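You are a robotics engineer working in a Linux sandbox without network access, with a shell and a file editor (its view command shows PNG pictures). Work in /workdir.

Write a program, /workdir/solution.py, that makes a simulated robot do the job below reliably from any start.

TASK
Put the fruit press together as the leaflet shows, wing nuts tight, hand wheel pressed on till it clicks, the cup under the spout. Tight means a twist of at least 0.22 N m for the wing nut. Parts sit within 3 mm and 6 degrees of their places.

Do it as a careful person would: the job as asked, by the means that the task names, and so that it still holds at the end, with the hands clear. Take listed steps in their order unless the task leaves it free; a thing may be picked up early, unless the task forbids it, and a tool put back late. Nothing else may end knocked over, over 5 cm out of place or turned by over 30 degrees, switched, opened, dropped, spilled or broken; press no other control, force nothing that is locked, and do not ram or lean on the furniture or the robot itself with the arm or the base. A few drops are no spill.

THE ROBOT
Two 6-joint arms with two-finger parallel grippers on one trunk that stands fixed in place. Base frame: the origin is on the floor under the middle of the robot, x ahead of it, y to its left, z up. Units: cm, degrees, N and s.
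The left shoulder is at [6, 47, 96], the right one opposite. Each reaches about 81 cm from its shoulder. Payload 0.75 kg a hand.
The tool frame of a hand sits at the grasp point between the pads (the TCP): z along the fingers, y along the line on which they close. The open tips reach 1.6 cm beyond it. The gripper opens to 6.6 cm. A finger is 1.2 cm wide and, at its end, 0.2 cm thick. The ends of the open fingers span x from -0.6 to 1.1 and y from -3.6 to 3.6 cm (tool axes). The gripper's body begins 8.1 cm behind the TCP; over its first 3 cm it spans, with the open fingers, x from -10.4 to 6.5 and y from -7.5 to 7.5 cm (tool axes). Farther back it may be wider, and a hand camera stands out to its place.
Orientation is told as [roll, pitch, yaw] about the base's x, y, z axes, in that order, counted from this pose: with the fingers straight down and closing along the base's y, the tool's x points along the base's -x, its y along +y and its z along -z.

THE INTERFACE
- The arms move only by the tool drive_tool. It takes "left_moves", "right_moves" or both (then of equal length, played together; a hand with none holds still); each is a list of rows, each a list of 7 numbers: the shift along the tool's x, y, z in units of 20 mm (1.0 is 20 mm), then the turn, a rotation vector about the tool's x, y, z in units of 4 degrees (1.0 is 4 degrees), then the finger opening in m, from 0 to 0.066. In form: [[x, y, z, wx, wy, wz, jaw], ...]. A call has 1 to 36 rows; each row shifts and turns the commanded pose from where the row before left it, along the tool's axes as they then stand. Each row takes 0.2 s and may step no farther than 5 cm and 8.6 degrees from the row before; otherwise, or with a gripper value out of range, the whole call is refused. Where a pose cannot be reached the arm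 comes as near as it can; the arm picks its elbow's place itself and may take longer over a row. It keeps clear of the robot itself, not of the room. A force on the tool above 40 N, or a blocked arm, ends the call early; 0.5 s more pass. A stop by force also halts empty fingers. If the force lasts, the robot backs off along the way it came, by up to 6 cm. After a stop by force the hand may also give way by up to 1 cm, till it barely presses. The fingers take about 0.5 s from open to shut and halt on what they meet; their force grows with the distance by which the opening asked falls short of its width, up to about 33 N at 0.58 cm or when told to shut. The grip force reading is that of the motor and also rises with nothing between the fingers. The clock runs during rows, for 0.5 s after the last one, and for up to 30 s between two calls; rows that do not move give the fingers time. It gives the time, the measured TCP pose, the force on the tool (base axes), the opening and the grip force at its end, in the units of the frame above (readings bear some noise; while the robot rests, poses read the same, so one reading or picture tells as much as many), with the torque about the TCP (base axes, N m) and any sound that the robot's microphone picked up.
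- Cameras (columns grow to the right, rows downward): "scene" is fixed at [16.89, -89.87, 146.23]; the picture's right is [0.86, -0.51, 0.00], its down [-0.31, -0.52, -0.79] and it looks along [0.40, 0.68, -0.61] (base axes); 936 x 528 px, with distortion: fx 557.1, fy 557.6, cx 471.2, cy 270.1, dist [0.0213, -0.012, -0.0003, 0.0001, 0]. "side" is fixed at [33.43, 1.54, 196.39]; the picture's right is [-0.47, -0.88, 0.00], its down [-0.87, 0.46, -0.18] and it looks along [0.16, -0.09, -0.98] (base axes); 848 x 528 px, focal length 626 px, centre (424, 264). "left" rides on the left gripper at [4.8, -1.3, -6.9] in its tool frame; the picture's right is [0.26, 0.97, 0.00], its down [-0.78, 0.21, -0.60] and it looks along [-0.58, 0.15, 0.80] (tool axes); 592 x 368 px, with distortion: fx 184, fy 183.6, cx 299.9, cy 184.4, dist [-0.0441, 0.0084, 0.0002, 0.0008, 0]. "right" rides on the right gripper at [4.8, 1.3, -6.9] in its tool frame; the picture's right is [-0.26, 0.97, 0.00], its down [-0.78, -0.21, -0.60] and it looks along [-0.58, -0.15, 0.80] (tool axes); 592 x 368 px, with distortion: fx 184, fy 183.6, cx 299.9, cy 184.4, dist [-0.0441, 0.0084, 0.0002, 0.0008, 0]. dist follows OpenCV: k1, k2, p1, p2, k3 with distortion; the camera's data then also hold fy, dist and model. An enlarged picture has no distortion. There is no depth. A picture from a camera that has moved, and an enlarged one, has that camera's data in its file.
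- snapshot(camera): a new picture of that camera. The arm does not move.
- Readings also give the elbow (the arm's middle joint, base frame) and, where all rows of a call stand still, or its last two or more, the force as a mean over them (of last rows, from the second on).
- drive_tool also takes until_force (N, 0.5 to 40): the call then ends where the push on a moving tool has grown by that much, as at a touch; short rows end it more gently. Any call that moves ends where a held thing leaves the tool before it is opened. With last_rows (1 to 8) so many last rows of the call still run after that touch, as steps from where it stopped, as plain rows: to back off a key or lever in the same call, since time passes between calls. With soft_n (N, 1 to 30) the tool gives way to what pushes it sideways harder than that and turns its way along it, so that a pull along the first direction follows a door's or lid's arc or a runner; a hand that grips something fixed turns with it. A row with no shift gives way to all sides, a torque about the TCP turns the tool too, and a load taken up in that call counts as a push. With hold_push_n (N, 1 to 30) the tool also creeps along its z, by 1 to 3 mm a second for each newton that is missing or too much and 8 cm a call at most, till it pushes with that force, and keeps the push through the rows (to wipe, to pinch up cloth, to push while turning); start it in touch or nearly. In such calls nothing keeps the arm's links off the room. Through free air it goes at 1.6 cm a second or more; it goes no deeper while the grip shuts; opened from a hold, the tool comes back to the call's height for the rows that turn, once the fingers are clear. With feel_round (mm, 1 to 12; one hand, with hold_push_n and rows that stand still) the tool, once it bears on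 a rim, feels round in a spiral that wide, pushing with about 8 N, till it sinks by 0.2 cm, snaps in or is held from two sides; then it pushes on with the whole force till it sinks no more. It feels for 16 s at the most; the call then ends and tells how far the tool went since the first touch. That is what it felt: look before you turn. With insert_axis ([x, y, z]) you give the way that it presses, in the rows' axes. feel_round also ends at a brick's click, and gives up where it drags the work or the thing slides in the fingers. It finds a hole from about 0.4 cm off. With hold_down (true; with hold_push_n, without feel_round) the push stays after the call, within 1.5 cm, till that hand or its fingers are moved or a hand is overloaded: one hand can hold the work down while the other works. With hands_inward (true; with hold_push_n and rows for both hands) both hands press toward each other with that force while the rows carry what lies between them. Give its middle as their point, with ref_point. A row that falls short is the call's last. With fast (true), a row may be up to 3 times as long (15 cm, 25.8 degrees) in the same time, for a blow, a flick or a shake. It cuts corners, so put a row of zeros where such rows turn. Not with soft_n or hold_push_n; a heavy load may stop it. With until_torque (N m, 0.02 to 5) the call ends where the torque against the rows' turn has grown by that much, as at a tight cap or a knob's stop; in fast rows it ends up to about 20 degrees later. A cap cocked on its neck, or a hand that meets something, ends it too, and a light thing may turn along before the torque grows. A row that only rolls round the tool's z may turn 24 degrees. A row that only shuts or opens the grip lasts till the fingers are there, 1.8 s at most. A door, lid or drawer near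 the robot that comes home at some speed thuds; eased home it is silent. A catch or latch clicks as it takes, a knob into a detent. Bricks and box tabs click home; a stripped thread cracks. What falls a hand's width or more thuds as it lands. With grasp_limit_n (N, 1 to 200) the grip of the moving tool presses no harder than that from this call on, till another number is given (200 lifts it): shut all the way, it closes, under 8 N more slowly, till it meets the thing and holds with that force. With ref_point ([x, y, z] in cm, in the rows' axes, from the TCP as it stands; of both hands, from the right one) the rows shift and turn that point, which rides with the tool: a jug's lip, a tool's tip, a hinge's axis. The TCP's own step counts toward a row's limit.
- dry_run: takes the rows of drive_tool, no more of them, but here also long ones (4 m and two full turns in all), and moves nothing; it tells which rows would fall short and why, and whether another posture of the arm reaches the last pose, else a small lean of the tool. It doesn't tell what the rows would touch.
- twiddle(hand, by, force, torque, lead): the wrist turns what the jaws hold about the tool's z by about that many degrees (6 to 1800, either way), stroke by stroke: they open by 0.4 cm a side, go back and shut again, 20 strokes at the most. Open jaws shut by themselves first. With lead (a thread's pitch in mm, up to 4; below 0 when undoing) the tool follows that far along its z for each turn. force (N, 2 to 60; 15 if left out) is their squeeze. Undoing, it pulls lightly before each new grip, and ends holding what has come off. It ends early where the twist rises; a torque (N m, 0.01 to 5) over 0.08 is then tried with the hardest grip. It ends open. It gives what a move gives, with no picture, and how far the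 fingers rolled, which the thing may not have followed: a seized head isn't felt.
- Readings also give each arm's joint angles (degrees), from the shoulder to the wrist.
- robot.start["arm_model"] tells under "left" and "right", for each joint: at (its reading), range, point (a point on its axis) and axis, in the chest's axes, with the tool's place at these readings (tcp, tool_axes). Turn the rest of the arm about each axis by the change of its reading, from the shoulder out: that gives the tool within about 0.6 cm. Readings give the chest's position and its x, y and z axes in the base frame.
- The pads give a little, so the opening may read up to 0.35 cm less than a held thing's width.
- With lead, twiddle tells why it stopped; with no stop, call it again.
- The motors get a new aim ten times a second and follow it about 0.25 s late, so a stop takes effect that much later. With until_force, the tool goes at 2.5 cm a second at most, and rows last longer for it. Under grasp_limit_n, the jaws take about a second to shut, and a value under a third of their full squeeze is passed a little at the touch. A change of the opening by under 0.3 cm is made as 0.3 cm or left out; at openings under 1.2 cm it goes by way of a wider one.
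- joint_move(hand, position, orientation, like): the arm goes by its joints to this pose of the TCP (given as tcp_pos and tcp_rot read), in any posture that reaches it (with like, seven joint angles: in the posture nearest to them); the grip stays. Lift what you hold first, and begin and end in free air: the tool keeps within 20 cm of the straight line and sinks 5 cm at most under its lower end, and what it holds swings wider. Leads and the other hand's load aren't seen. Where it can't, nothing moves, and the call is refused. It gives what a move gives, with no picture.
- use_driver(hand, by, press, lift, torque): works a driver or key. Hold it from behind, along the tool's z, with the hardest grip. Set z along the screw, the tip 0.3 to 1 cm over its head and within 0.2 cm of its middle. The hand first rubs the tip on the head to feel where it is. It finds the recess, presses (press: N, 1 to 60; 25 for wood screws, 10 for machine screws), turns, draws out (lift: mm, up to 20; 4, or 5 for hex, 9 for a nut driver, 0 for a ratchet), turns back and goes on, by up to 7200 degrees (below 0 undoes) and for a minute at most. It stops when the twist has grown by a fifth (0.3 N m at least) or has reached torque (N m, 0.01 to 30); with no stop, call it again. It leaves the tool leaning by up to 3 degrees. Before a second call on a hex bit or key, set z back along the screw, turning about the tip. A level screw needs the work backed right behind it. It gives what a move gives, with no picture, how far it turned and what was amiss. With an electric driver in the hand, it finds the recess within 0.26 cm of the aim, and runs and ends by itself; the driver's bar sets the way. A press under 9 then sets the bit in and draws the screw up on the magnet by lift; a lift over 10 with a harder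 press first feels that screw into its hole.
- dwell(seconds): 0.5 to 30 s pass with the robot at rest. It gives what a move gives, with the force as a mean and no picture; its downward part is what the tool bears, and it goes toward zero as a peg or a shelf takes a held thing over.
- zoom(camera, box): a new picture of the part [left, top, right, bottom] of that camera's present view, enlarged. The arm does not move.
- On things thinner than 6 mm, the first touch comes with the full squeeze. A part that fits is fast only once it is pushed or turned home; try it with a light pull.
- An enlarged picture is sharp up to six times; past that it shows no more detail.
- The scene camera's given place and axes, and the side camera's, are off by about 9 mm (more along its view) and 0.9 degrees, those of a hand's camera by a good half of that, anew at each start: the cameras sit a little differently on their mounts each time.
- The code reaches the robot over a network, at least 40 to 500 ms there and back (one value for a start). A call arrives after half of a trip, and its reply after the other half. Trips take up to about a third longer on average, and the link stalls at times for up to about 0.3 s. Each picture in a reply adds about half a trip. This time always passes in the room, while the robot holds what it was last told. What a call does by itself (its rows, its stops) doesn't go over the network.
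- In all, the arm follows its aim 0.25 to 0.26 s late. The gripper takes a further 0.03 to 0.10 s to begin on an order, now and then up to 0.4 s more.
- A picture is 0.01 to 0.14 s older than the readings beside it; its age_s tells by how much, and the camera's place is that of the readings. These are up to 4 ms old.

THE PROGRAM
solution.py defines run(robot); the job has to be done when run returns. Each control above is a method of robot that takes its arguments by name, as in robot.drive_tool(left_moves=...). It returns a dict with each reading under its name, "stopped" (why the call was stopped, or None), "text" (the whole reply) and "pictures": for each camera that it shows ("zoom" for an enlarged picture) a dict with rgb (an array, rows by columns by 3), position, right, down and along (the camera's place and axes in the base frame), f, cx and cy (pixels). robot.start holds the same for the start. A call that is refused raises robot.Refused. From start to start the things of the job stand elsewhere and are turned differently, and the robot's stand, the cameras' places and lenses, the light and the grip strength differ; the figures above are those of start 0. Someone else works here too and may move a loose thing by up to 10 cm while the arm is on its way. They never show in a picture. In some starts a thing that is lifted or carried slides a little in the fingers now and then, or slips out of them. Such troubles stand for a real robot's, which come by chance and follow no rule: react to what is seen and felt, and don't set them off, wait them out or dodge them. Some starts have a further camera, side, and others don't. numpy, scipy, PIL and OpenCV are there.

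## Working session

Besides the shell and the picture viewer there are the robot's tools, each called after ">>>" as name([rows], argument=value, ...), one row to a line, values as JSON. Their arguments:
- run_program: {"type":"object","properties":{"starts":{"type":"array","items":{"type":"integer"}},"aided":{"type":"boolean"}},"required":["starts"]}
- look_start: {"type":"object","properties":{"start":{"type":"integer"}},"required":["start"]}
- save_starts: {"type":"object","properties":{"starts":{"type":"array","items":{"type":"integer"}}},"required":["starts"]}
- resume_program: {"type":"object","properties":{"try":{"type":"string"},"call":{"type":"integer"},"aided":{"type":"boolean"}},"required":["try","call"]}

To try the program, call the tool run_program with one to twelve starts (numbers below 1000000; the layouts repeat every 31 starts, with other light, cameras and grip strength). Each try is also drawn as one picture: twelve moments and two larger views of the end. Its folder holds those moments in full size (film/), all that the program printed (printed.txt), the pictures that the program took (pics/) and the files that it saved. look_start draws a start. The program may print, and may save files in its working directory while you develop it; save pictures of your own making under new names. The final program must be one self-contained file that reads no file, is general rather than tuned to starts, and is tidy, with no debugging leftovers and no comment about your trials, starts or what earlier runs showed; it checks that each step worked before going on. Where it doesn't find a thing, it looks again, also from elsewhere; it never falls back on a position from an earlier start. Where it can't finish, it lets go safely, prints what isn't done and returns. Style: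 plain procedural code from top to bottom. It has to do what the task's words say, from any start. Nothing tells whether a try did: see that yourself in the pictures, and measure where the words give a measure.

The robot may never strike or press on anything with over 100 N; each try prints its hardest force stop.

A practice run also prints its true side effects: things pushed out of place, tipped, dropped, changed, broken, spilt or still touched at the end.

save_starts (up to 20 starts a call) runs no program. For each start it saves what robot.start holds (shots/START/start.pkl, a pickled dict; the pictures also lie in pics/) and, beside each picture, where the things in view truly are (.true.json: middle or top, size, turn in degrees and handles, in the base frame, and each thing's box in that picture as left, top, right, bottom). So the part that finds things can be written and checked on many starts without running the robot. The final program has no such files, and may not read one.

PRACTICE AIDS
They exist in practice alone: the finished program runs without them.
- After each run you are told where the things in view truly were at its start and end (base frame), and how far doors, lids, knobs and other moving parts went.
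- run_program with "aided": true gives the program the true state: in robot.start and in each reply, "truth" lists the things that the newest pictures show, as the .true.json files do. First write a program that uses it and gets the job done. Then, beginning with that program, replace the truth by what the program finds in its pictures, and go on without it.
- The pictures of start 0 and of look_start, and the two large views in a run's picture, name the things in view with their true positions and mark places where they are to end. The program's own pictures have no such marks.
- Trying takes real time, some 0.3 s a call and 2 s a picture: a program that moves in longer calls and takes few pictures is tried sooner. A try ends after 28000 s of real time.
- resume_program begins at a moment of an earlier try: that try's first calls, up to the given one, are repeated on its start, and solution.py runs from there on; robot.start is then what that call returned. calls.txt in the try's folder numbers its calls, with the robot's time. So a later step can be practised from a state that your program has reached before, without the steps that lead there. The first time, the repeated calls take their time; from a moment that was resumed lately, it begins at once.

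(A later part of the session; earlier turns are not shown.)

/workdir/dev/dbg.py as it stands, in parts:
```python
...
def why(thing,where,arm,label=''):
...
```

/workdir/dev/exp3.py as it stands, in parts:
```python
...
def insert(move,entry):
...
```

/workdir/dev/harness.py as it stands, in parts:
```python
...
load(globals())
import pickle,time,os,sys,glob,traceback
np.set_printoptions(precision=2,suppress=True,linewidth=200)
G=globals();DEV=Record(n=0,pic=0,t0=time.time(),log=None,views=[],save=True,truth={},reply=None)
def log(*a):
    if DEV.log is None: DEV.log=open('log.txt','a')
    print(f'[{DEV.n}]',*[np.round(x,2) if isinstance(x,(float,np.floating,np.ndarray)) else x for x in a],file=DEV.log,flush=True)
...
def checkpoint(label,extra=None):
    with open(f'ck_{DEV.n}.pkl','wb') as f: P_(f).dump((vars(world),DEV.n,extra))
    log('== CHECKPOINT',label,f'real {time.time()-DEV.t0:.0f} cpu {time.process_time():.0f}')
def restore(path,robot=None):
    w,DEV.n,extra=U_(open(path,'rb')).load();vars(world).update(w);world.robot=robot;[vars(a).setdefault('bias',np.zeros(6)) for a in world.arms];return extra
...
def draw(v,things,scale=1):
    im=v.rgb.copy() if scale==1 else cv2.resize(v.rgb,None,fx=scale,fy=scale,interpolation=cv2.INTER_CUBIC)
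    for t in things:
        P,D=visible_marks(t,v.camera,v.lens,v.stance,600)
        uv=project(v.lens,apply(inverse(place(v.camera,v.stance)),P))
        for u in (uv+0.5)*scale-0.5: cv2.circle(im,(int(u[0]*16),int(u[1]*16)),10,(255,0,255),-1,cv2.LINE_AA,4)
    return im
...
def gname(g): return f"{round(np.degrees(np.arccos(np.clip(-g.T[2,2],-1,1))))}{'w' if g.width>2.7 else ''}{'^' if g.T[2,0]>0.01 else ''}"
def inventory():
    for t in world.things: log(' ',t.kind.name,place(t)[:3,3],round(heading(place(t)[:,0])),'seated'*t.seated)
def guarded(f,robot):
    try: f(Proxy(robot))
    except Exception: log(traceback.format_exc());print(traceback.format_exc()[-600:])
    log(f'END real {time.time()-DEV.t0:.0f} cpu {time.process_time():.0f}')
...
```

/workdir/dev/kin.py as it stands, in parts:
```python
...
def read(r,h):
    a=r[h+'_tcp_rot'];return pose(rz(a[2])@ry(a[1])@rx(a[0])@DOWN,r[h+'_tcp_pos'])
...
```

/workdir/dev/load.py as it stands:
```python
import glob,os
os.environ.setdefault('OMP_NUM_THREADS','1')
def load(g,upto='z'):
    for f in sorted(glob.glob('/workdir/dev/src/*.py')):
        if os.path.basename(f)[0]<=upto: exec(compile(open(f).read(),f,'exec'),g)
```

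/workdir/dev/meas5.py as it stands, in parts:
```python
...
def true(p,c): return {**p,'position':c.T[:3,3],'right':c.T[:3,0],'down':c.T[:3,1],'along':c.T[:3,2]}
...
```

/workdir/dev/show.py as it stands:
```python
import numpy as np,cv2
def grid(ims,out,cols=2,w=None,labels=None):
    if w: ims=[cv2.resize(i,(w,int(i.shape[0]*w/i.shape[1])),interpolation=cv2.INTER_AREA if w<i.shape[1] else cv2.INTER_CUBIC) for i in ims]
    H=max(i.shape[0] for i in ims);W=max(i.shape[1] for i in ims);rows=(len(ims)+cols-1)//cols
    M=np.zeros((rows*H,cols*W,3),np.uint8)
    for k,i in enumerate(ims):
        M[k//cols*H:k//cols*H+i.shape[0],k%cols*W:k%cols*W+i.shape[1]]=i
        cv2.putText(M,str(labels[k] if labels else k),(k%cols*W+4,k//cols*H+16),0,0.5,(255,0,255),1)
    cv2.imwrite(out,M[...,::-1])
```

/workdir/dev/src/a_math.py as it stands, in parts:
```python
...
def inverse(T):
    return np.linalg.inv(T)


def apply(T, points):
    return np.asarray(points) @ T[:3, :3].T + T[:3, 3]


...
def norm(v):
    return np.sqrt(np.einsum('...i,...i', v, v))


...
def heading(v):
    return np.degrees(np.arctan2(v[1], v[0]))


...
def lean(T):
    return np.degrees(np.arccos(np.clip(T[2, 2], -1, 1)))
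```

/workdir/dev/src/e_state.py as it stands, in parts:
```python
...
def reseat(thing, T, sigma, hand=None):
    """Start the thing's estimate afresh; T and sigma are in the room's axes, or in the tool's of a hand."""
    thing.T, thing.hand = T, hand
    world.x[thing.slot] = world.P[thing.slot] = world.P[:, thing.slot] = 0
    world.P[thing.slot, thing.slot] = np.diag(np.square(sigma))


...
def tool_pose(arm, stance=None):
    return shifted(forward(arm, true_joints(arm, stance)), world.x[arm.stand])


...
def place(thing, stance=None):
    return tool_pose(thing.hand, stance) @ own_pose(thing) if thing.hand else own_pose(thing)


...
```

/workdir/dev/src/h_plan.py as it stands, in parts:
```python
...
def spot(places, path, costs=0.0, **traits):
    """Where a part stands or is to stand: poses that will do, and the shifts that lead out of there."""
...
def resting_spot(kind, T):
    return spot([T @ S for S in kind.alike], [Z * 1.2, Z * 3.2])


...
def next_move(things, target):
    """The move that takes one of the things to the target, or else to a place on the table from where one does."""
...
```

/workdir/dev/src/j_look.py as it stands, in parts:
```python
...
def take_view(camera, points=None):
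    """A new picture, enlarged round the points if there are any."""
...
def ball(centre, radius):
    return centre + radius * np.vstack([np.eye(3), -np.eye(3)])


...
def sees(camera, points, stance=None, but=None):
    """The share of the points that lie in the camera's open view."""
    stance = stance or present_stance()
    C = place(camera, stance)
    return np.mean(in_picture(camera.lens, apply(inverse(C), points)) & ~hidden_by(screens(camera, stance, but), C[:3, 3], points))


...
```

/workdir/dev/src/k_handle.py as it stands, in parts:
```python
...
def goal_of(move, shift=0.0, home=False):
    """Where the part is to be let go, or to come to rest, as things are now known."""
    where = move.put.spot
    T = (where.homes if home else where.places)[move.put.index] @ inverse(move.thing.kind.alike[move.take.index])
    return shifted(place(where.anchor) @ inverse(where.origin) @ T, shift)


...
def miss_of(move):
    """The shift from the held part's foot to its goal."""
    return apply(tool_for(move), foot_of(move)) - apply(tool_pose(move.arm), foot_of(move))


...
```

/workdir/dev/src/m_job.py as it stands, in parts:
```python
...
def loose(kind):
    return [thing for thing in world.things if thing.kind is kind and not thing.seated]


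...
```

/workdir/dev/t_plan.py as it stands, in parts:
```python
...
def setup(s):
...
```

```bash
cd /workdir/dev; cat /tmp/p1.txt | tail -3; tail -2 /tmp/p2.txt; cat > t_why.py <<'E'
from t_plan import *
import dbg
def install2(kind,seat_for):
    for i in range(4):
        target=seat_for()
        if kind.name[:3]!=WANT: 
            m=Record(thing=loose(kind)[0],arm=None);reseat(m.thing,target.homes[0],STANDING);break
        try: m=next_move(loose(kind),target)
        except Setback:
            print([(t.kind.name[:3],*place(t)[:2,3].round(0).astype(int).tolist(),round(heading(place(t)[:,0]))) for t in world.things if not t.seated and t.kind is not STAVE])
            for a in world.arms:
                for t in loose(kind)[:2]: why(t,resting_spot(kind,place(t)),a,f'src{place(t)[:2,3]}')
                why(t,target,a,'tg')
            m=Record(thing=loose(kind)[0],arm=None);reseat(m.thing,target.homes[0],STANDING);break
        reseat(m.thing,goal_of(m,home=True),STANDING)
        if m.put.spot is target: break
    m.thing.seated=True
    return m
dbg.install=install2;dbg.tighten=lambda *a:0
_po=dbg.pocket_order
for w in sys.argv[1:]:
    WANT=w[:3];s=int(w[3:]);setup(s);print('=====',w)
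    dbg.pocket_order=_po if WANT=='sta' else lambda s:range(10)
    for n,f in STEPS: f()
E
python t_why.py str6 str19 sle10 sle12 nut0 nut10 nut16 nut21 cup11 cup18 | cut -c1-420
```

```text
10 [55.  5.] sta l50w:11  sle NONE  nut r55w^:14+l90w:4  sw120 nut NONE   45 s
11 [45.  0.] nut l55w:14+l90w:4  sw130 nut r70w:13+r90w:4  sw130 cup NONE  27 s
12 [ 55. -10.] str NONE  sta l0:5+r0:1  sle NONE  nut l110w:14+l90w:4  sw112 nut r100w^:17+r90w:4  sw116 56 s
28 [55.  0.] sw124 sw124 47 s
29 [ 50. -10.] sta l0:7+r0:3  sle l0:5+r0:1  sw132 nut r90w^:13+r90w:4  sw118 47 s
===== str6
[('sle', 49, -4, -123), ('sle', 55, -22, -131), ('str', 41, 33, -10), ('hoo', 77, -44, 71), ('yok', 70, 17, 71), ('cup', 47, 4, -102), ('rac', 58, -39, -89), ('rac', 54, 23, -89), ('bas', 60, -10, 0), ('lea', 81, -10, 0), ('whe', 45, -36, 159), ('nut', 41, -25, -121), ('nut', 48, 15, -95)]
src[41.2 33. ] right 
tg right 24=0.1 24^=1.3 33=0.1 33^=0.9 42=0.3 42^=0.8 50=1.2 50^=1.0 58:palm/base-2.0 58^=2.0 66=3.0 66^:mount/stave-2.3 74:fing/base-0.3 74^:mount/rack-2.6
src[41.2 33. ] left 0=0.0 0=0.0 12=0.3 12^=0.1 24=0.9 24^=0.1 33=1.2 33^=0.1 42=0.0 42^=0.2 50=0.0 50^=0.5 58=0.0 58^=0.7 66=0.9 66^=0.7 74:fore/trunk-0.4 74^=2.2
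tg left 
===== str19
[('sle', 60, 8, 91), ('sle', 61, -13, -161), ('str', 44, 35, -57), ('hoo', 76, -27, -153), ('yok', 74, 13, 71), ('cup', 50, 5, 110), ('rac', 59, -35, -93), ('rac', 57, 28, -90), ('bas', 65, 0, 0), ('lea', 86, 0, 0), ('whe', 48, -30, -99), ('nut', 57, -19, -131), ('nut', 55, 46, 123)]
src[44.2 35.2] right 
tg right 58:palm/base-0.5 58^=3.9 66:lens/base-0.4 66^:fing/base-0.0 74:fing/base-0.3 74^:mount/table-1.9
src[44.2 35.2] left 0=0.0 0=0.0 12=0.2 12^=0.1 24=0.8 24^=0.1 33=1.2 33^=0.1 42=0.3 42^=0.2 50=0.0 50^=0.5 58=0.0 58^=0.6 66=0.0 66^=0.6 74=0.0 74^=0.8
tg left 58:palm/base-0.5 58^:mount/cup-1.3 66:lens/base-0.4 66^:mount/cup-2.1 74:lens/sleeve-0.5 74^:mount/cup-2.3
===== sle10
[('sle', 67, 6, -92), ('yok', 68, 42, 93), ('cup', 34, 6, -50), ('rac', 51, -25, -92), ('rac', 52, 37, -98), ('bas', 55, 5, 0), ('lea', 76, 5, 0), ('whe', 38, -35, 113), ('nut', 46, 16, 144), ('nut', 47, -8, 27)]
src[67.4  5.6] right 
tg right 33=0.7 33^=1.7 42=0.5 42^=1.4 50=1.0 50^=1.3 58=1.3 58^=1.3 66=1.4 66^=1.3 74=0.6 74^=1.4 82=0.4 82^=1.5 90=0.4 90^=1.6
src[67.4  5.6] left 50:palm/sleeve-3.1 50^:mount/base-2.6 58:palm/sleeve-3.0 58^:palm/stave-3.1 66:palm/base-3.2 66^:palm/stave-3.1 74:palm/base-3.2 74^:mount/table-2.8
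tg left 50=0.6 50^=1.6 58=1.0 58^=1.4 66=1.4 66^=1.4 74=1.6 74^=2.6 82=4.2 82^:mount/stave-2.5 90:palm/stave-1.7 90^:palm/sleeve-2.3
===== sle12
[('sle', 67, -10, 135), ('yok', 63, 17, 81), ('cup', 39, -26, 74), ('rac', 52, -39, -104), ('rac', 42, 12, -80), ('bas', 55, -10, 0), ('lea', 76, -10, 0), ('whe', 39, -39, -163), ('nut', 65, 38, 15), ('nut', 41, -16, -164)]
src[67.3 -9.7] right 42:palm/hoop-2.5 42^:fore/base-3.5 50:lens/base-1.7 50^:palm/stave-1.7 58:fore/hoop-2.3 58^:fore/hoop-2.7 66:palm/base-1.5 66^:mount/table-3.0 74:palm/stave-3.0 74^:palm/stave-3.1 82:palm/base-3.1 82^:palm/base-3.1
tg right 12=0.6 12^=1.3 24=0.6 24^=1.1 33=0.7 33^=1.2 42=1.0 42^=1.0 50=1.4 50^=1.0 58=1.5 58^=1.1 66=0.8 66^=1.1 74=0.4 74^=1.2 82=0.4 82^=1.2 90=0.4 90^=1.3
src[67.3 -9.7] left 
tg left 
===== nut0
[('cup', 41, 5, -101), ('rac', 56, -40, -90), ('rac', 58, 20, -106), ('bas', 60, -10, 0), ('lea', 81, -10, 0), ('whe', 44, -51, -125), ('nut', 69, -18, 119)]
src[ 68.69 -17.64] right 140w:palm/base-2.3 140w^:mount/table-2.4
tg right 90w=0.8
src[ 68.69 -17.64] left 
tg left 
===== nut10
[('cup', 34, 6, -50), ('rac', 51, -25, -92), ('rac', 52, 37, -98), ('bas', 55, 5, 0), ('lea', 76, 5, 0), ('whe', 38, -35, 113), ('nut', 46, 16, 144)]
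src[46.33 16.05] right 
tg right 90w=0.6
src[46.33 16.05] left 90w:palm/base-1.6 40w:mount/table-2.4 40w^:lens/rack-1.1 55w:palm/base-0.5 55w^:palm/base-1.2 70w:palm/base-1.7 70w^:palm/base-1.7 80w:palm/base-1.7 80w^:palm/base-1.7 90w:palm/base-1.6 90w^:palm/base-0.8 100w:palm/stave-0.4 100w^:palm/stave-0.7 110w:palm/stave-0.8 110w^:palm/stave-0.8 125w:palm/stave-0.8 125w^:mount/cup-1.5 140w:palm/base-1.6 140w^:mount/table-2.4
tg left 
===== nut16
[('cup', 38, 23, -4), ('rac', 41, -24, -74), ('rac', 47, 24, -93), ('bas', 50, -5, 0), ('lea', 71, -5, 0), ('whe', 39, -48, -163), ('nut', 44, 6, -1)]
src[43.7   5.68] right 20w:palm/base-3.1 20w^:palm/base-3.0 40w:mount/table-2.4 40w^:palm/stave-2.3 55w:palm/hoop-3.2 55w^:palm/hoop-3.1 70w:palm/hoop-2.7 70w^:palm/hoop-2.5
tg right 90w=0.6
src[43.7   5.68] left 90w:mount/stave-2.5 80w^:lens/stave-1.6 90w:mount/stave-2.5 90w^:palm/base-1.5 100w:mount/hoop-2.5 100w^:palm/base-1.7 110w:palm/base-1.4 110w^:palm/base-0.9 125w:fing/base-0.2 125w^:mount/rack-0.7 140w:lens/rack-1.2 140w^:mount/table-2.4
tg left 
===== nut21
[('cup', 38, -24, -117), ('rac', 41, -43, -99), ('rac', 41, 22, -89), ('bas', 45, -10, 0), ('lea', 66, -10, 0), ('whe', 29, -52, 180), ('nut', 39, 2, -24)]
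src[39.17  1.99] right 90w:palm/base-1.5 0w:palm/table-2.9 0w:palm/table-2.9 20w:mount/table-3.0 20w^:lens/table-2.7 40w:mount/table-2.4 40w^:palm/base-1.7 55w:palm/stave-1.8 55w^:palm/stave-1.8 70w:palm/stave-1.6 70w^:palm/stave-1.7 80w:palm/stave-1.8 80w^:palm/stave-1.6 90w:palm/base-1.5 90w^:palm/base-1.5
tg right 90w=0.6
src[39.17  1.99] left 90w:palm/base-1.5 80w:palm/stave-1.8 80w^:palm/stave-1.6 90w:palm/base-1.5 90w^:palm/base-1.5 100w:palm/base-1.7 100w^:palm/base-1.8 110w:palm/base-1.8 110w^:palm/base-1.6 125w:palm/base-0.5 125w^:fing/base-0.2 140w:lens/rack-1.3 140w^:mount/table-2.4
tg left 
===== cup11
[('cup', 36, 9, -168), ('rac', 34, -29, -88), ('rac', 40, 30, -92), ('bas', 45, 0, 0), ('lea', 66, 0, 0)]
src[36.5  8.8] right 24w:palm/stave-1.6 24w^:mount/trunk-0.3 33w=3.4 33w^:mount/trunk-2.0 42w=1.9 42w^:mount/trunk-2.9 50w=2.2 50w^:mount/trunk-3.2 58w:palm/base-1.8 58w^:mount/trunk-3.0 66w:palm/base-1.8 66w^:palm/base-3.0 74w:lens/table-2.0 74w^:palm/trunk-4.9
tg right 24w:palm/stave-1.0 24w^:mount/trunk0.1 33w:palm/stave-1.2 33w^:mount/trunk-2.7 42w:fing/self0.2 42w^:fore/yoke-3.8 50w:fing/self0.2 50w^:mount/trunk-6.0 58w:fing/self0.2 58w^:mount/trunk-6.7 66w:lens/table-0.5 66w^:mount/trunk-6.2 74w:lens/table-1.8 74w^:palm/trunk-5.8
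src[36.5  8.8] left 24w=2.6 24w^=2.3 33w=1.2 33w^=1.7 42w=1.3 42w^=2.7 50w=0.4 50w^:palm/base-1.8 58w=0.3 58w^:mount/table-2.9 66w:lens/table-0.7 66w^:mount/table-2.7 74w:lens/table-2.0 74w^:mount/table-2.9
tg left 24w:palm/stave-1.0 24w^:mount/trunk0.1 33w:palm/stave-1.2 33w^:mount/trunk-2.7 42w:fing/self0.2 42w^:fore/yoke-3.8 50w:fing/self0.2 50w^:mount/trunk-6.0 58w:fing/self0.2 58w^:mount/trunk-6.7 66w:lens/table-0.5 66w^:mount/trunk-6.2 74w:lens/table-1.8 74w^:palm/trunk-5.8
===== cup18
[('cup', 36, -20, -40), ('rac', 41, -44, -90), ('rac', 40, 22, -90), ('bas', 45, -10, 0), ('lea', 66, -10, 0)]
src[ 36.4 -20.2] right 24w=1.6 24w^=1.6 33w=1.7 33w^=0.9 42w=0.7 42w^=1.4 50w=0.4 50w^:fore/yoke-3.4 58w=0.2 58w^:mount/table-2.9 66w:palm/trunk-0.8 66w^:mount/table-2.9 74w:lens/table-2.0 74w^:mount/table-2.9
tg right 24w:palm/stave-1.6 24w^:palm/stave-1.5 33w:fing/self0.2 33w^:palm/stave-1.6 42w:fing/self0.2 42w^:fing/base-0.4 50w:fing/self0.2 50w^:mount/table-1.0 58w:fing/self0.2 58w^:mount/table-3.0 66w:lens/table-0.5 66w^:fore/sleeve-3.7 74w:lens/table-1.8 74w^:fore/trunk-5.3
src[ 36.4 -20.2] left 58w:palm/base-1.7 58w^:mount/table-2.9 66w:palm/base-1.8 66w^:mount/table-2.9
tg left 24w:fing/base-0.2 24w^:palm/stave-1.5 33w:fing/self0.2 33w^:palm/stave-1.6 42w:fing/self0.2 42w^:palm/stave-1.8 50w:palm/stave-1.8 50w^:palm/stave-1.5 58w:fing/base-0.3 58w^:mount/table-3.0 66w:lens/table-0.5 66w^:mount/table-2.9 74w:lens/table-1.8 74w^:mount/table-3.0
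```

```bash
cd /workdir/dev; cat > full.py <<'E'
# dev runner: the whole job with logs and checkpoints
import harness
from harness import *
from show import grid
def wrap_(name,before=None,after=None):
    f=G[name]
    def w(*a,**k):
        if before: before(*a,**k)
        r=f(*a,**k)
        if after: after(r,*a,**k)
        return r
    G[name]=w
def shots(p,r=3,cams=None,th=()):
    ims=[]
    for c in cams or world.cameras:
        if sees(c,ball(p,1.5))>0.1:
            v=take_view(c,ball(p,r));ims.append(draw(v,th) if th else v.rgb)
    if ims: grid(ims,f'shot_{DEV.n}.jpg',cols=2,w=700)
def truth_of(thing):
    c=apply(place(thing),thing.kind.middle)
    L=[t for t in DEV.truth or [] if thing.kind.name in t['name'] and 'middle' in t]
    if not L: return ''
    t=min(L,key=lambda t:norm(np.array(t['middle'])-c));return f"truth{np.array(t['middle'])} est{c}"
def say(*a): log('SAY',*a);print(*a)
G['print']=say
wrap_('next_move',after=lambda m,th,tg:log(f'MOVE {m.thing.kind.name} {m.arm.name} {gname(m.grip)} cost {m.cost:.1f}',place(m.thing)[:2,3],'direct' if m.put.spot is tg else f'relay {m.put.spot.places[0][:2,3]}','idx',m.put.index,'open',m.take.opening,m.put.opening,f't={DEV.reply["t"] if "t" in DEV.reply else 0}'))
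wrap_('hold',before=lambda arm,thing,grip:log('  held',arm.opening,gap(inverse(grip),inverse(tool_pose(arm))@place(thing))))
wrap_('peck',after=lambda r,m,*a:log('  peck',r,miss_of(m)))
wrap_('lower',after=lambda r,m:log('  lower',miss_of(m),DEV.reply[m.arm.name+'_ft_force']))
wrap_('inspect',after=lambda r,t,p:log('  inspect',t.kind.name,(inverse(place(world.base))@place(t))[:3,3],f'lean {lean(place(t)):.1f}',truth_of(t)))
wrap_('second_look',before=lambda *a:log('  second look'))
wrap_('start_thread',after=lambda r,*a:log('  thread',r))
wrap_('press_home',after=lambda r,*a:log('  click',r))
wrap_('lose',before=lambda t:log('  LOSE',t.kind.name,place(t)[:3,3]))
wrap_('locate',after=lambda r,t:log('  LOCATE',t.kind.name,r,place(t)[:3,3]))
wrap_('put_aside',before=lambda a:log('  PUT ASIDE'))
wrap_('swing',after=lambda r,arm,side,az,h,jaw,**k:DEV.swings.append(f'{az:.0f}:{r:.2f}' + (f'/{arm.opening:.2f}' if not jaw else 'o')))
DEV.swings=[]
def once(name):
    """finished top-level calls are remembered so that a resumed run skips them"""
    f=G[name]
    def w(*a,**k):
        if DEV.inside: return f(*a,**k)
        DEV.step+=1
        if DEV.step<=len(DEV.done): return DEV.done[DEV.step-1]
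        if DEV.step>DEV.stop: raise Stop
        DEV.inside=True
        try: r=f(*a,**k)
        finally:
            DEV.inside=False
            if DEV.swings: log('  swings',' '.join(DEV.swings));DEV.swings.clear()
        DEV.done.append(Record(thing=r.thing,arm=r.arm) if isinstance(r,Record) else r)
        if name=='survey': inventory();log('lost',[t.kind.name for t in world.lost])
        checkpoint(f'{DEV.step} {name}',DEV.done)
        return r
    G[name]=w
class Stop(Exception): pass
DEV.step=0;DEV.done=[];DEV.inside=False;DEV.stop=999
for n in ('survey','pocket_order','install','tighten'): once(n)
cfg={};exec(open('/workdir/dev/cfg.py').read(),globals(),cfg)
def main(robot):
    if robot.start['t']>1:
        DEV.reply=robot.start
        G['set_up']=lambda r:None
        DEV.done=restore(cfg['CK'],robot)
    DEV.stop=cfg.get('STOP',999);DEV.fits=cfg.get('FITS',False)
    if 'hook' in cfg: cfg['hook']()
    with suppress(Stop): harness.run(robot)
def run(robot): guarded(main,robot)
E
cat > cfg.py <<'E'
STOP=5
E
cat > /workdir/solution.py <<'E'
import sys; sys.path.insert(0,'/workdir/dev')
from full import run
E
python -c "
import json,glob
print(json.load(open(glob.glob('/workdir/shots/24/pics/*scene.true.json')[0])))" | cut -c1-700; cat /tmp/p1.txt | tail -3; tail -2 /tmp/p2.txt; pgrep -a python
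```

```text
{'time_s': 0.0, 'things': [{'name': 'oak stave', 'centre': [46.8, 39.7, 79.3], 'size': [2.8, 1.0, 9.0], 'yaw': -73.0, 'tilt': 0, 'foot_top_z': [74.8, 83.8], 'box': [613, 195, 625, 232]}, {'name': 'oak stave', 'centre': [48.3, 34.7, 79.3], 'size': [2.8, 1.0, 9.0], 'yaw': -73.0, 'tilt': 0, 'foot_top_z': [74.8, 83.8], 'box': [606, 207, 618, 245]}, {'name': 'oak stave', 'centre': [49.9, 29.7, 79.3], 'size': [2.8, 1.0, 9.0], 'yaw': -73.0, 'tilt': 0, 'foot_top_z': [74.8, 83.8], 'box': [597, 220, 611, 259]}, {'name': 'oak stave', 'centre': [51.4, 24.8, 79.3], 'size': [2.8, 1.0, 9.0], 'yaw': -73.0, 'tilt': 0, 'foot_top_z': [74.8, 83.8], 'box': [589, 233, 602, 273]}, {'name': 'oak stave', 'centre': [
12 [ 55. -10.] str NONE  sta l0:5+r0:1  sle NONE  nut l110w:14+l90w:4  sw112 nut r100w^:17+r90w:4  sw116 56 s
13 [55.  0.] sle NONE  nut r110w^:15+l90w:4  sw124 nut r55w:14+r90w:4  sw124 cup NONE  56 s
14 [ 50. -10.] sw132 nut NONE   27 s
29 [ 50. -10.] sta l0:7+r0:3  sle l0:5+r0:1  sw132 nut r90w^:13+r90w:4  sw118 47 s
30 [50.  0.] nut r90w:13+l90w:4  sw128 nut l70w^:13+r90w:4  sw126 36 s
```

```bash
cd /workdir/dev; sed -i "s/'middle' in t\]/'centre' in t]/; s/t\['middle'\]/t['centre']/g" full.py; cat > sh.py <<'E'
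import sys,glob,cv2
sys.path.insert(0,'/workdir/dev')
from show import grid
d=sorted(glob.glob('/workdir/runs/*'+(sys.argv[1] if len(sys.argv)>1 else '')+'*'))[-1]
L=[l for l in open(d+'/log.txt').read().split('\n') if ' search ' not in l or len(sys.argv)>3]
print(d);print('\n'.join(l[:230] for l in L)[-int(sys.argv[2] if len(sys.argv)>2 else 6000):])
F=sorted(glob.glob(d+'/shot*.jpg'),key=lambda f:int(f.split('_')[-1][:-4]))
if F: grid([cv2.imread(f)[...,::-1] for f in F],'/tmp/m.png',cols=1 if len(F)<4 else 2,w=None if len(F)<4 else 800,labels=[f.split('_')[-1] for f in F])
E
```

```text
(no output)
```

>>> run_program(starts=[24], aided=true)

```text
start 24: the program crashed; ended at 28 s after 24 calls; force stops 0; side effects: none; picture: runs/041_start24/film.png
truly, at the start (base frame, cm): oak stave middle [46.8, 39.7, 79.3], turned -73.0 degrees; oak stave middle [48.3, 34.7, 79.3], turned -73.0 degrees; oak stave middle [49.9, 29.7, 79.3], turned -73.0 degrees; oak stave middle [51.4, 24.8, 79.3], turned -73.0 degrees; oak stave middle [52.9, 19.8, 79.3], turned -73.0 degrees; oak stave middle [42.9, -15.0, 79.3], turned -92.0 degrees; oak stave middle [42.7, -20.1, 79.3], turned -92.0 degrees; oak stave middle [42.5, -25.3, 79.3], turned -92.0 degrees; oak stave middle [42.3, -30.5, 79.3], turned -92.0 degrees; oak stave middle [42.1, -35.7, 79.3], turned -92.0 degrees; post sleeve middle [30.8, 30.0, 77.0], turned 165.0 degrees; post sleeve middle [29.5, 10.4, 77.0], turned -160.0 degrees; strainer disc middle [36.3, 45.8, 75.5], turned 2.0 degrees; basket hoop middle [56.7, -22.2, 74.7], turned -113.0 degrees; press yoke middle [67.0, 37.6, 79.3], turned -68.0 degrees; enamel juice cup middle [33.4, 22.0, 75.9], turned 28.0 degrees
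truly, at the end (base frame, cm): oak stave middle [46.8, 39.7, 79.3], turned -73.0 degrees; oak stave middle [48.3, 34.7, 79.3], turned -73.0 degrees; oak stave middle [49.9, 29.7, 79.3], turned -73.0 degrees; oak stave middle [51.4, 24.8, 79.3], turned -73.0 degrees; oak stave middle [52.9, 19.8, 79.3], turned -73.0 degrees; oak stave middle [42.9, -15.0, 79.3], turned -92.0 degrees; oak stave middle [42.7, -20.1, 79.3], turned -92.0 degrees; oak stave middle [42.5, -25.3, 79.3], turned -92.0 degrees; oak stave middle [42.3, -30.5, 79.3], turned -92.0 degrees; oak stave middle [42.1, -35.7, 79.3], turned -92.0 degrees; post sleeve middle [30.8, 30.0, 77.0], turned 165.0 degrees; post sleeve middle [29.5, 10.4, 77.0], turned -160.0 degrees; strainer disc middle [36.3, 45.8, 75.5], turned 2.0 degrees; basket hoop middle [56.7, -22.2, 74.7], turned -113.0 degrees; press yoke middle [67.0, 37.6, 79.3], turned -68.0 degrees; enamel juice cup middle [33.4, 22.0, 75.9], turned 28.0 degrees
Traceback (most recent call last):
  File "/workdir/dev/harness.py", line 66, in guarded
    try: f(Proxy(robot))
         ~^^^^^^^^^^^^^^
  File "/workdir/dev/full.py", line 68, in main
    with suppress(Stop): harness.run(robot)
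                         ~~~~~~~~~~~^^^^^^^
  File "/workdir/dev/src/m_job.py", line 98, in run
    survey()
    ~~~~~~^^
  File "/workdir/dev/full.py", line 48, in w
    try: r=f(*a,**k)
           ~^^^^^^^^
  File "/workdir/dev/src/j_look.py", line 165, in survey
    T, score = search(LEAFLET, views, press + [[12, -25], [32, 25]])[0]
               ~~~~~~^^^^^^^^^^^^^^^^^^^^^^^^^^^^^^^^^^^^^^^^^^^^^^^
  File "/workdir/dev/harness.py", line 76, in search
    if kind is not BASE: log(' search',kind.name,len(views),'|'.join(f'{T[0,3]:.1f},{T[1,3]:.1f},{T[2,3]:.1f} {heading(T[:,0]):.0f} s{q:.2f}' for T,q in R[:2]),f'{time.process_time()-t0:.1f}s')
                         ~~~^^^^^^^^^^^^^^^^^^^^^^^^^^^^^^^^^^^^^^^^^^^^^^^^^^^^^^^^^^^^^^^^^^^^^^^^^^^^^^^^^^^^^^^^^^^^^^^^^^^^^^^^^^^^^^^^^^^^^^^^^^^^^^^^^^^^^^^^^^^^^^^^^^^^^^^^^^^^^^^^^^^^^
  File "/workdir/dev/harness.py", line 9, in log
    print(f'[{DEV.n}]',*[np.round(x,2) if isinstance(x,(float,np.floating,np.ndarray)) else x for x in a],file=DEV.log,flush=True)
    ~~~~~^^^^^^^^^^^^^^^^^^^^^^^^^^^^^^^^^^^^^^^^^^^^^^^^^^^^^^^^^^^^^^^^^^^^^^^^^^^^^^^^^^^^^^^^^^^^^^^^^^^^^^^^^^^^^^^^^^^^^^^^^
TypeError: say() got an unexpected keyword argument 'file'

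During handling of the above exception, another exception occurred:

Traceback (most recent call last):
  File "/workdir/dev/full.py", line 69, in run
    def run(robot): guarded(main,robot)
                    ~~~~~~~^^^^^^^^^^^^
  File "/workdir/dev/harness.py", line 67, in guarded
    except Exception: log(traceback.format_exc());print(traceback.format_exc()[-600:])
                      ~~~^^^^^^^^^^^^^^^^^^^^^^^^
  File "/workdir/dev/harness.py", line 9, in log
    print(f'[{DEV.n}]',*[np.round(x,2) if isinstance(x,(float,np.floating,np.ndarray)) else x for x in a],file=DEV.log,flush=True)
    ~~~~~^^^^^^^^^^^^^^^^^^^^^^^^^^^^^^^^^^^^^^^^^^^^^^^^^^^^^^^^^^^^^^^^^^^^^^^^^^^^^^^^^^^^^^^^^^^^^^^^^^^^^^^^^^^^^^^^^^^^^^^^^
TypeError: say() got an unexpected keyword argument 'file'
```

```bash
cd /workdir/dev; python sh.py
```

```text
/workdir/runs/041_start24
```

```bash
cd /workdir/dev; python - <<'E'
s=open('harness.py').read()
s=s.replace("import pickle,time,os,sys,glob,traceback","import pickle,time,os,sys,glob,traceback,builtins").replace("    print(f'[{DEV.n}]'","    builtins.print(f'[{DEV.n}]'")
open('harness.py','w').write(s)
E
sed -i 's/^STOP=5/STOP=14/' cfg.py
```

```text
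(no output)
```

>>> run_program(starts=[24], aided=true)

```text
start 24: the program ran to its end; ended at 99 s after 49 calls; force stops 0; side effects: none; picture: runs/042_start24/film.png
truly, at the start (base frame, cm): oak stave middle [46.8, 39.7, 79.3], turned -73.0 degrees; oak stave middle [48.3, 34.7, 79.3], turned -73.0 degrees; oak stave middle [49.9, 29.7, 79.3], turned -73.0 degrees; oak stave middle [51.4, 24.8, 79.3], turned -73.0 degrees; oak stave middle [52.9, 19.8, 79.3], turned -73.0 degrees; oak stave middle [42.9, -15.0, 79.3], turned -92.0 degrees; oak stave middle [42.7, -20.1, 79.3], turned -92.0 degrees; oak stave middle [42.5, -25.3, 79.3], turned -92.0 degrees; oak stave middle [42.3, -30.5, 79.3], turned -92.0 degrees; oak stave middle [42.1, -35.7, 79.3], turned -92.0 degrees; post sleeve middle [30.8, 30.0, 77.0], turned 165.0 degrees; post sleeve middle [29.5, 10.4, 77.0], turned -160.0 degrees; strainer disc middle [36.3, 45.8, 75.5], turned 2.0 degrees; basket hoop middle [56.7, -22.2, 74.7], turned -113.0 degrees; press yoke middle [67.0, 37.6, 79.3], turned -68.0 degrees; enamel juice cup middle [33.4, 22.0, 75.9], turned 28.0 degrees
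truly, at the end (base frame, cm): oak stave middle [46.8, 39.7, 79.3], turned -73.0 degrees; oak stave middle [48.3, 34.7, 79.3], turned -73.0 degrees; oak stave middle [49.9, 29.7, 79.3], turned -73.0 degrees; oak stave middle [51.4, 24.8, 79.3], turned -73.0 degrees; oak stave middle [52.9, 19.8, 79.3], turned -73.0 degrees; oak stave middle [42.9, -15.0, 79.3], turned -92.0 degrees; oak stave middle [42.7, -20.1, 79.3], turned -92.0 degrees; oak stave middle [42.5, -25.3, 79.3], turned -92.0 degrees; oak stave middle [42.3, -30.5, 79.3], turned -92.0 degrees; oak stave middle [42.1, -35.7, 79.3], turned -92.0 degrees; post sleeve middle [30.8, 30.0, 77.0], turned 165.0 degrees; post sleeve middle [29.5, 10.4, 77.0], turned -160.0 degrees; strainer disc middle [36.3, 45.8, 75.5], turned 2.0 degrees; basket hoop middle [56.7, -22.2, 74.7], turned -113.0 degrees; press yoke middle [67.0, 37.6, 79.3], turned -68.0 degrees; enamel juice cup middle [33.4, 22.0, 75.9], turned 28.0 degrees
^^^^^^^^^^^^^^^^^^^^^^^^^^^^^^^^^^^^^^^^
  File "/workdir/dev/full.py", line 48, in w
    try: r=f(*a,**k)
           ~^^^^^^^^
  File "/workdir/dev/src/m_job.py", line 40, in install
    tidy_up(kind)
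    ~~~~~~~^^^^^^
  File "/workdir/dev/src/m_job.py", line 25, in tidy_up
    check_table()
    ~~~~~~~~~~~^^
  File "/workdir/dev/src/m_job.py", line 9, in check_table
    if not thing.seated and thing.kind not in (BASE, LEAFLET):
                            ^^^^^^^^^^^^^^^^^^^^^^^^^^^^^^^^^
ValueError: The truth value of an array with more than one element is ambiguous. Use a.any() or a.all()
```

```bash
cd /workdir/dev; python sh.py 042 9000
```

```text
/workdir/runs/042_start24
[28]   misfit right rack 350 q0.42 s0.9 [ 0.04 -0.01 -0.   -0.    0.03 -0.04]
[28]   misfit right rack 350 q0.40 s0.9 [ 0.03 -0.    0.03  0.03  0.   -0.03]
[28]   misfit right rack 350 q0.40 s1.7 [ 0.02  0.01  0.07  0.05 -0.06 -0.02]
[31]   misfit right yoke 350 q0.41 s3.4 [-0.03 -0.01  0.31  0.19 -0.15  0.02]
[31]   misfit right yoke 350 q0.35 s1.1 [-0.02  0.01  0.05  0.04 -0.01  0.03]
[45]   misfit left sleeve 120 q0.50 s0.4 [ 0.01  0.   -0.01  0.   -0.    0.  ]
[45]   misfit right sleeve 48 q0.32 s0.1 [-0. -0. -0. -0. -0.  0.]
[45]   misfit right sleeve 120 q0.41 s0.5 [-0.01  0.   -0.    0.   -0.01 -0.01]
[47]   misfit right sleeve 121 q0.28 s0.4 [-0.01 -0.    0.    0.   -0.   -0.  ]
[47]   misfit right sleeve 121 q0.46 s0.3 [ 0.   -0.   -0.   -0.    0.    0.01]
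[47]   base [50.66 -0.06 73.97] 0 
[47]   leaflet [73.   -6.51 74.  ] 4 
[47]   rack [ 43.03 -25.39  74.  ] -92 
[47]   stave [ 43.49 -14.69  74.8 ] -92 
[47]   stave [ 43.31 -19.88  74.8 ] -92 
[47]   stave [ 43.13 -25.08  74.8 ] -92 
[47]   stave [ 42.96 -30.28  74.81] -92 
[47]   stave [ 42.78 -35.47  74.81] -92 
[47]   rack [50.64 29.68 73.97] -73 
[47]   stave [47.54 39.93 74.8 ] -73 
[47]   stave [49.07 34.96 74.8 ] -73 
[47]   stave [50.6  29.99 74.8 ] -73 
[47]   stave [52.13 25.02 74.79] -73 
[47]   stave [53.67 20.05 74.79] -73 
[47]   yoke [67.84 37.49 74.01] -68 
[47]   wheel [ 34.05 -50.27  74.03] 155 
[47]   hoop [ 57.21 -22.28  73.96] -123 
[47]   strainer [37.11 45.84 74.04] 63 
[47]   cup [34.16 22.03 73.99] -75 
[47]   nut [ 51.11 -34.33  74.89] 79 
[47]   nut [37.01 35.6  74.82] -154 
[47]   sleeve [30.18 10.48 74.  ] 90 
[47]   sleeve [31.52 30.04 73.99] 75 
[47] lost []
[47] == CHECKPOINT 1 survey real 169 cpu 62
[49] Traceback (most recent call last):
  File "/workdir/dev/harness.py", line 66, in guarded
    try: f(Proxy(robot))
         ~^^^^^^^^^^^^^^
  File "/workdir/dev/full.py", line 68, in main
    with suppress(Stop): harness.run(robot)
                         ~~~~~~~~~~~^^^^^^^
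  File "/workdir/dev/src/m_job.py", line 100, in run
    left[0][1]()
    ~~~~~~~~~~^^
  File "/workdir/dev/src/m_job.py", line 81, in <lambda>
    ('the strainer', lambda: install(STRAINER, lambda: seat(at(z=TRAY_FLOOR), ROUND, POCKET_TOP - TRAY_FLOOR))),
                             ~~~~~~~^^^^^^^^^^^^^^^^^^^^^^^^^^^^^^^^^^^^^^^^^^^^^^^^^^^^^^^^^^^^^^^^^^^^^^^^^^
  File "/workdir/dev/full.py", line 48, in w
    try: r=f(*a,**k)
           ~^^^^^^^^
  File "/workdir/dev/src/m_job.py", line 40, in install
    tidy_up(kind)
    ~~~~~~~^^^^^^
  File "/workdir/dev/src/m_job.py", line 25, in tidy_up
    check_table()
    ~~~~~~~~~~~^^
  File "/workdir/dev/src/m_job.py", line 9, in check_table
    if not thing.seated and thing.kind not in (BASE, LEAFLET):
                            ^^^^^^^^^^^^^^^^^^^^^^^^^^^^^^^^^
ValueError: The truth value of an array with more than one element is ambiguous. Use a.any() or a.all()

[49] SAY ^^^^^^^^^^^^^^^^^^^^^^^^^^^^^^^^^^^^^^^^
  File "/workdir/dev/full.py", line 48, in w
    try: r=f(*a,**k)
           ~^^^^^^^^
  File "/workdir/dev/src/m_job.py", line 40, in install
    tidy_up(kind)
    ~~~~~~~^^^^^^
  File "/workdir/dev/src/m_job.py", line 25, in tidy_up
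    check_table()
    ~~~~~~~~~~~^^
  File "/workdir/dev/src/m_job.py", line 9, in check_table
    if not thing.seated and thing.kind not in (BASE, LEAFLET):
                            ^^^^^^^^^^^^^^^^^^^^^^^^^^^^^^^^^
ValueError: The truth value of an array with more than one element is ambiguous. Use a.any() or a.all()

[49] END real 172 cpu 62
```

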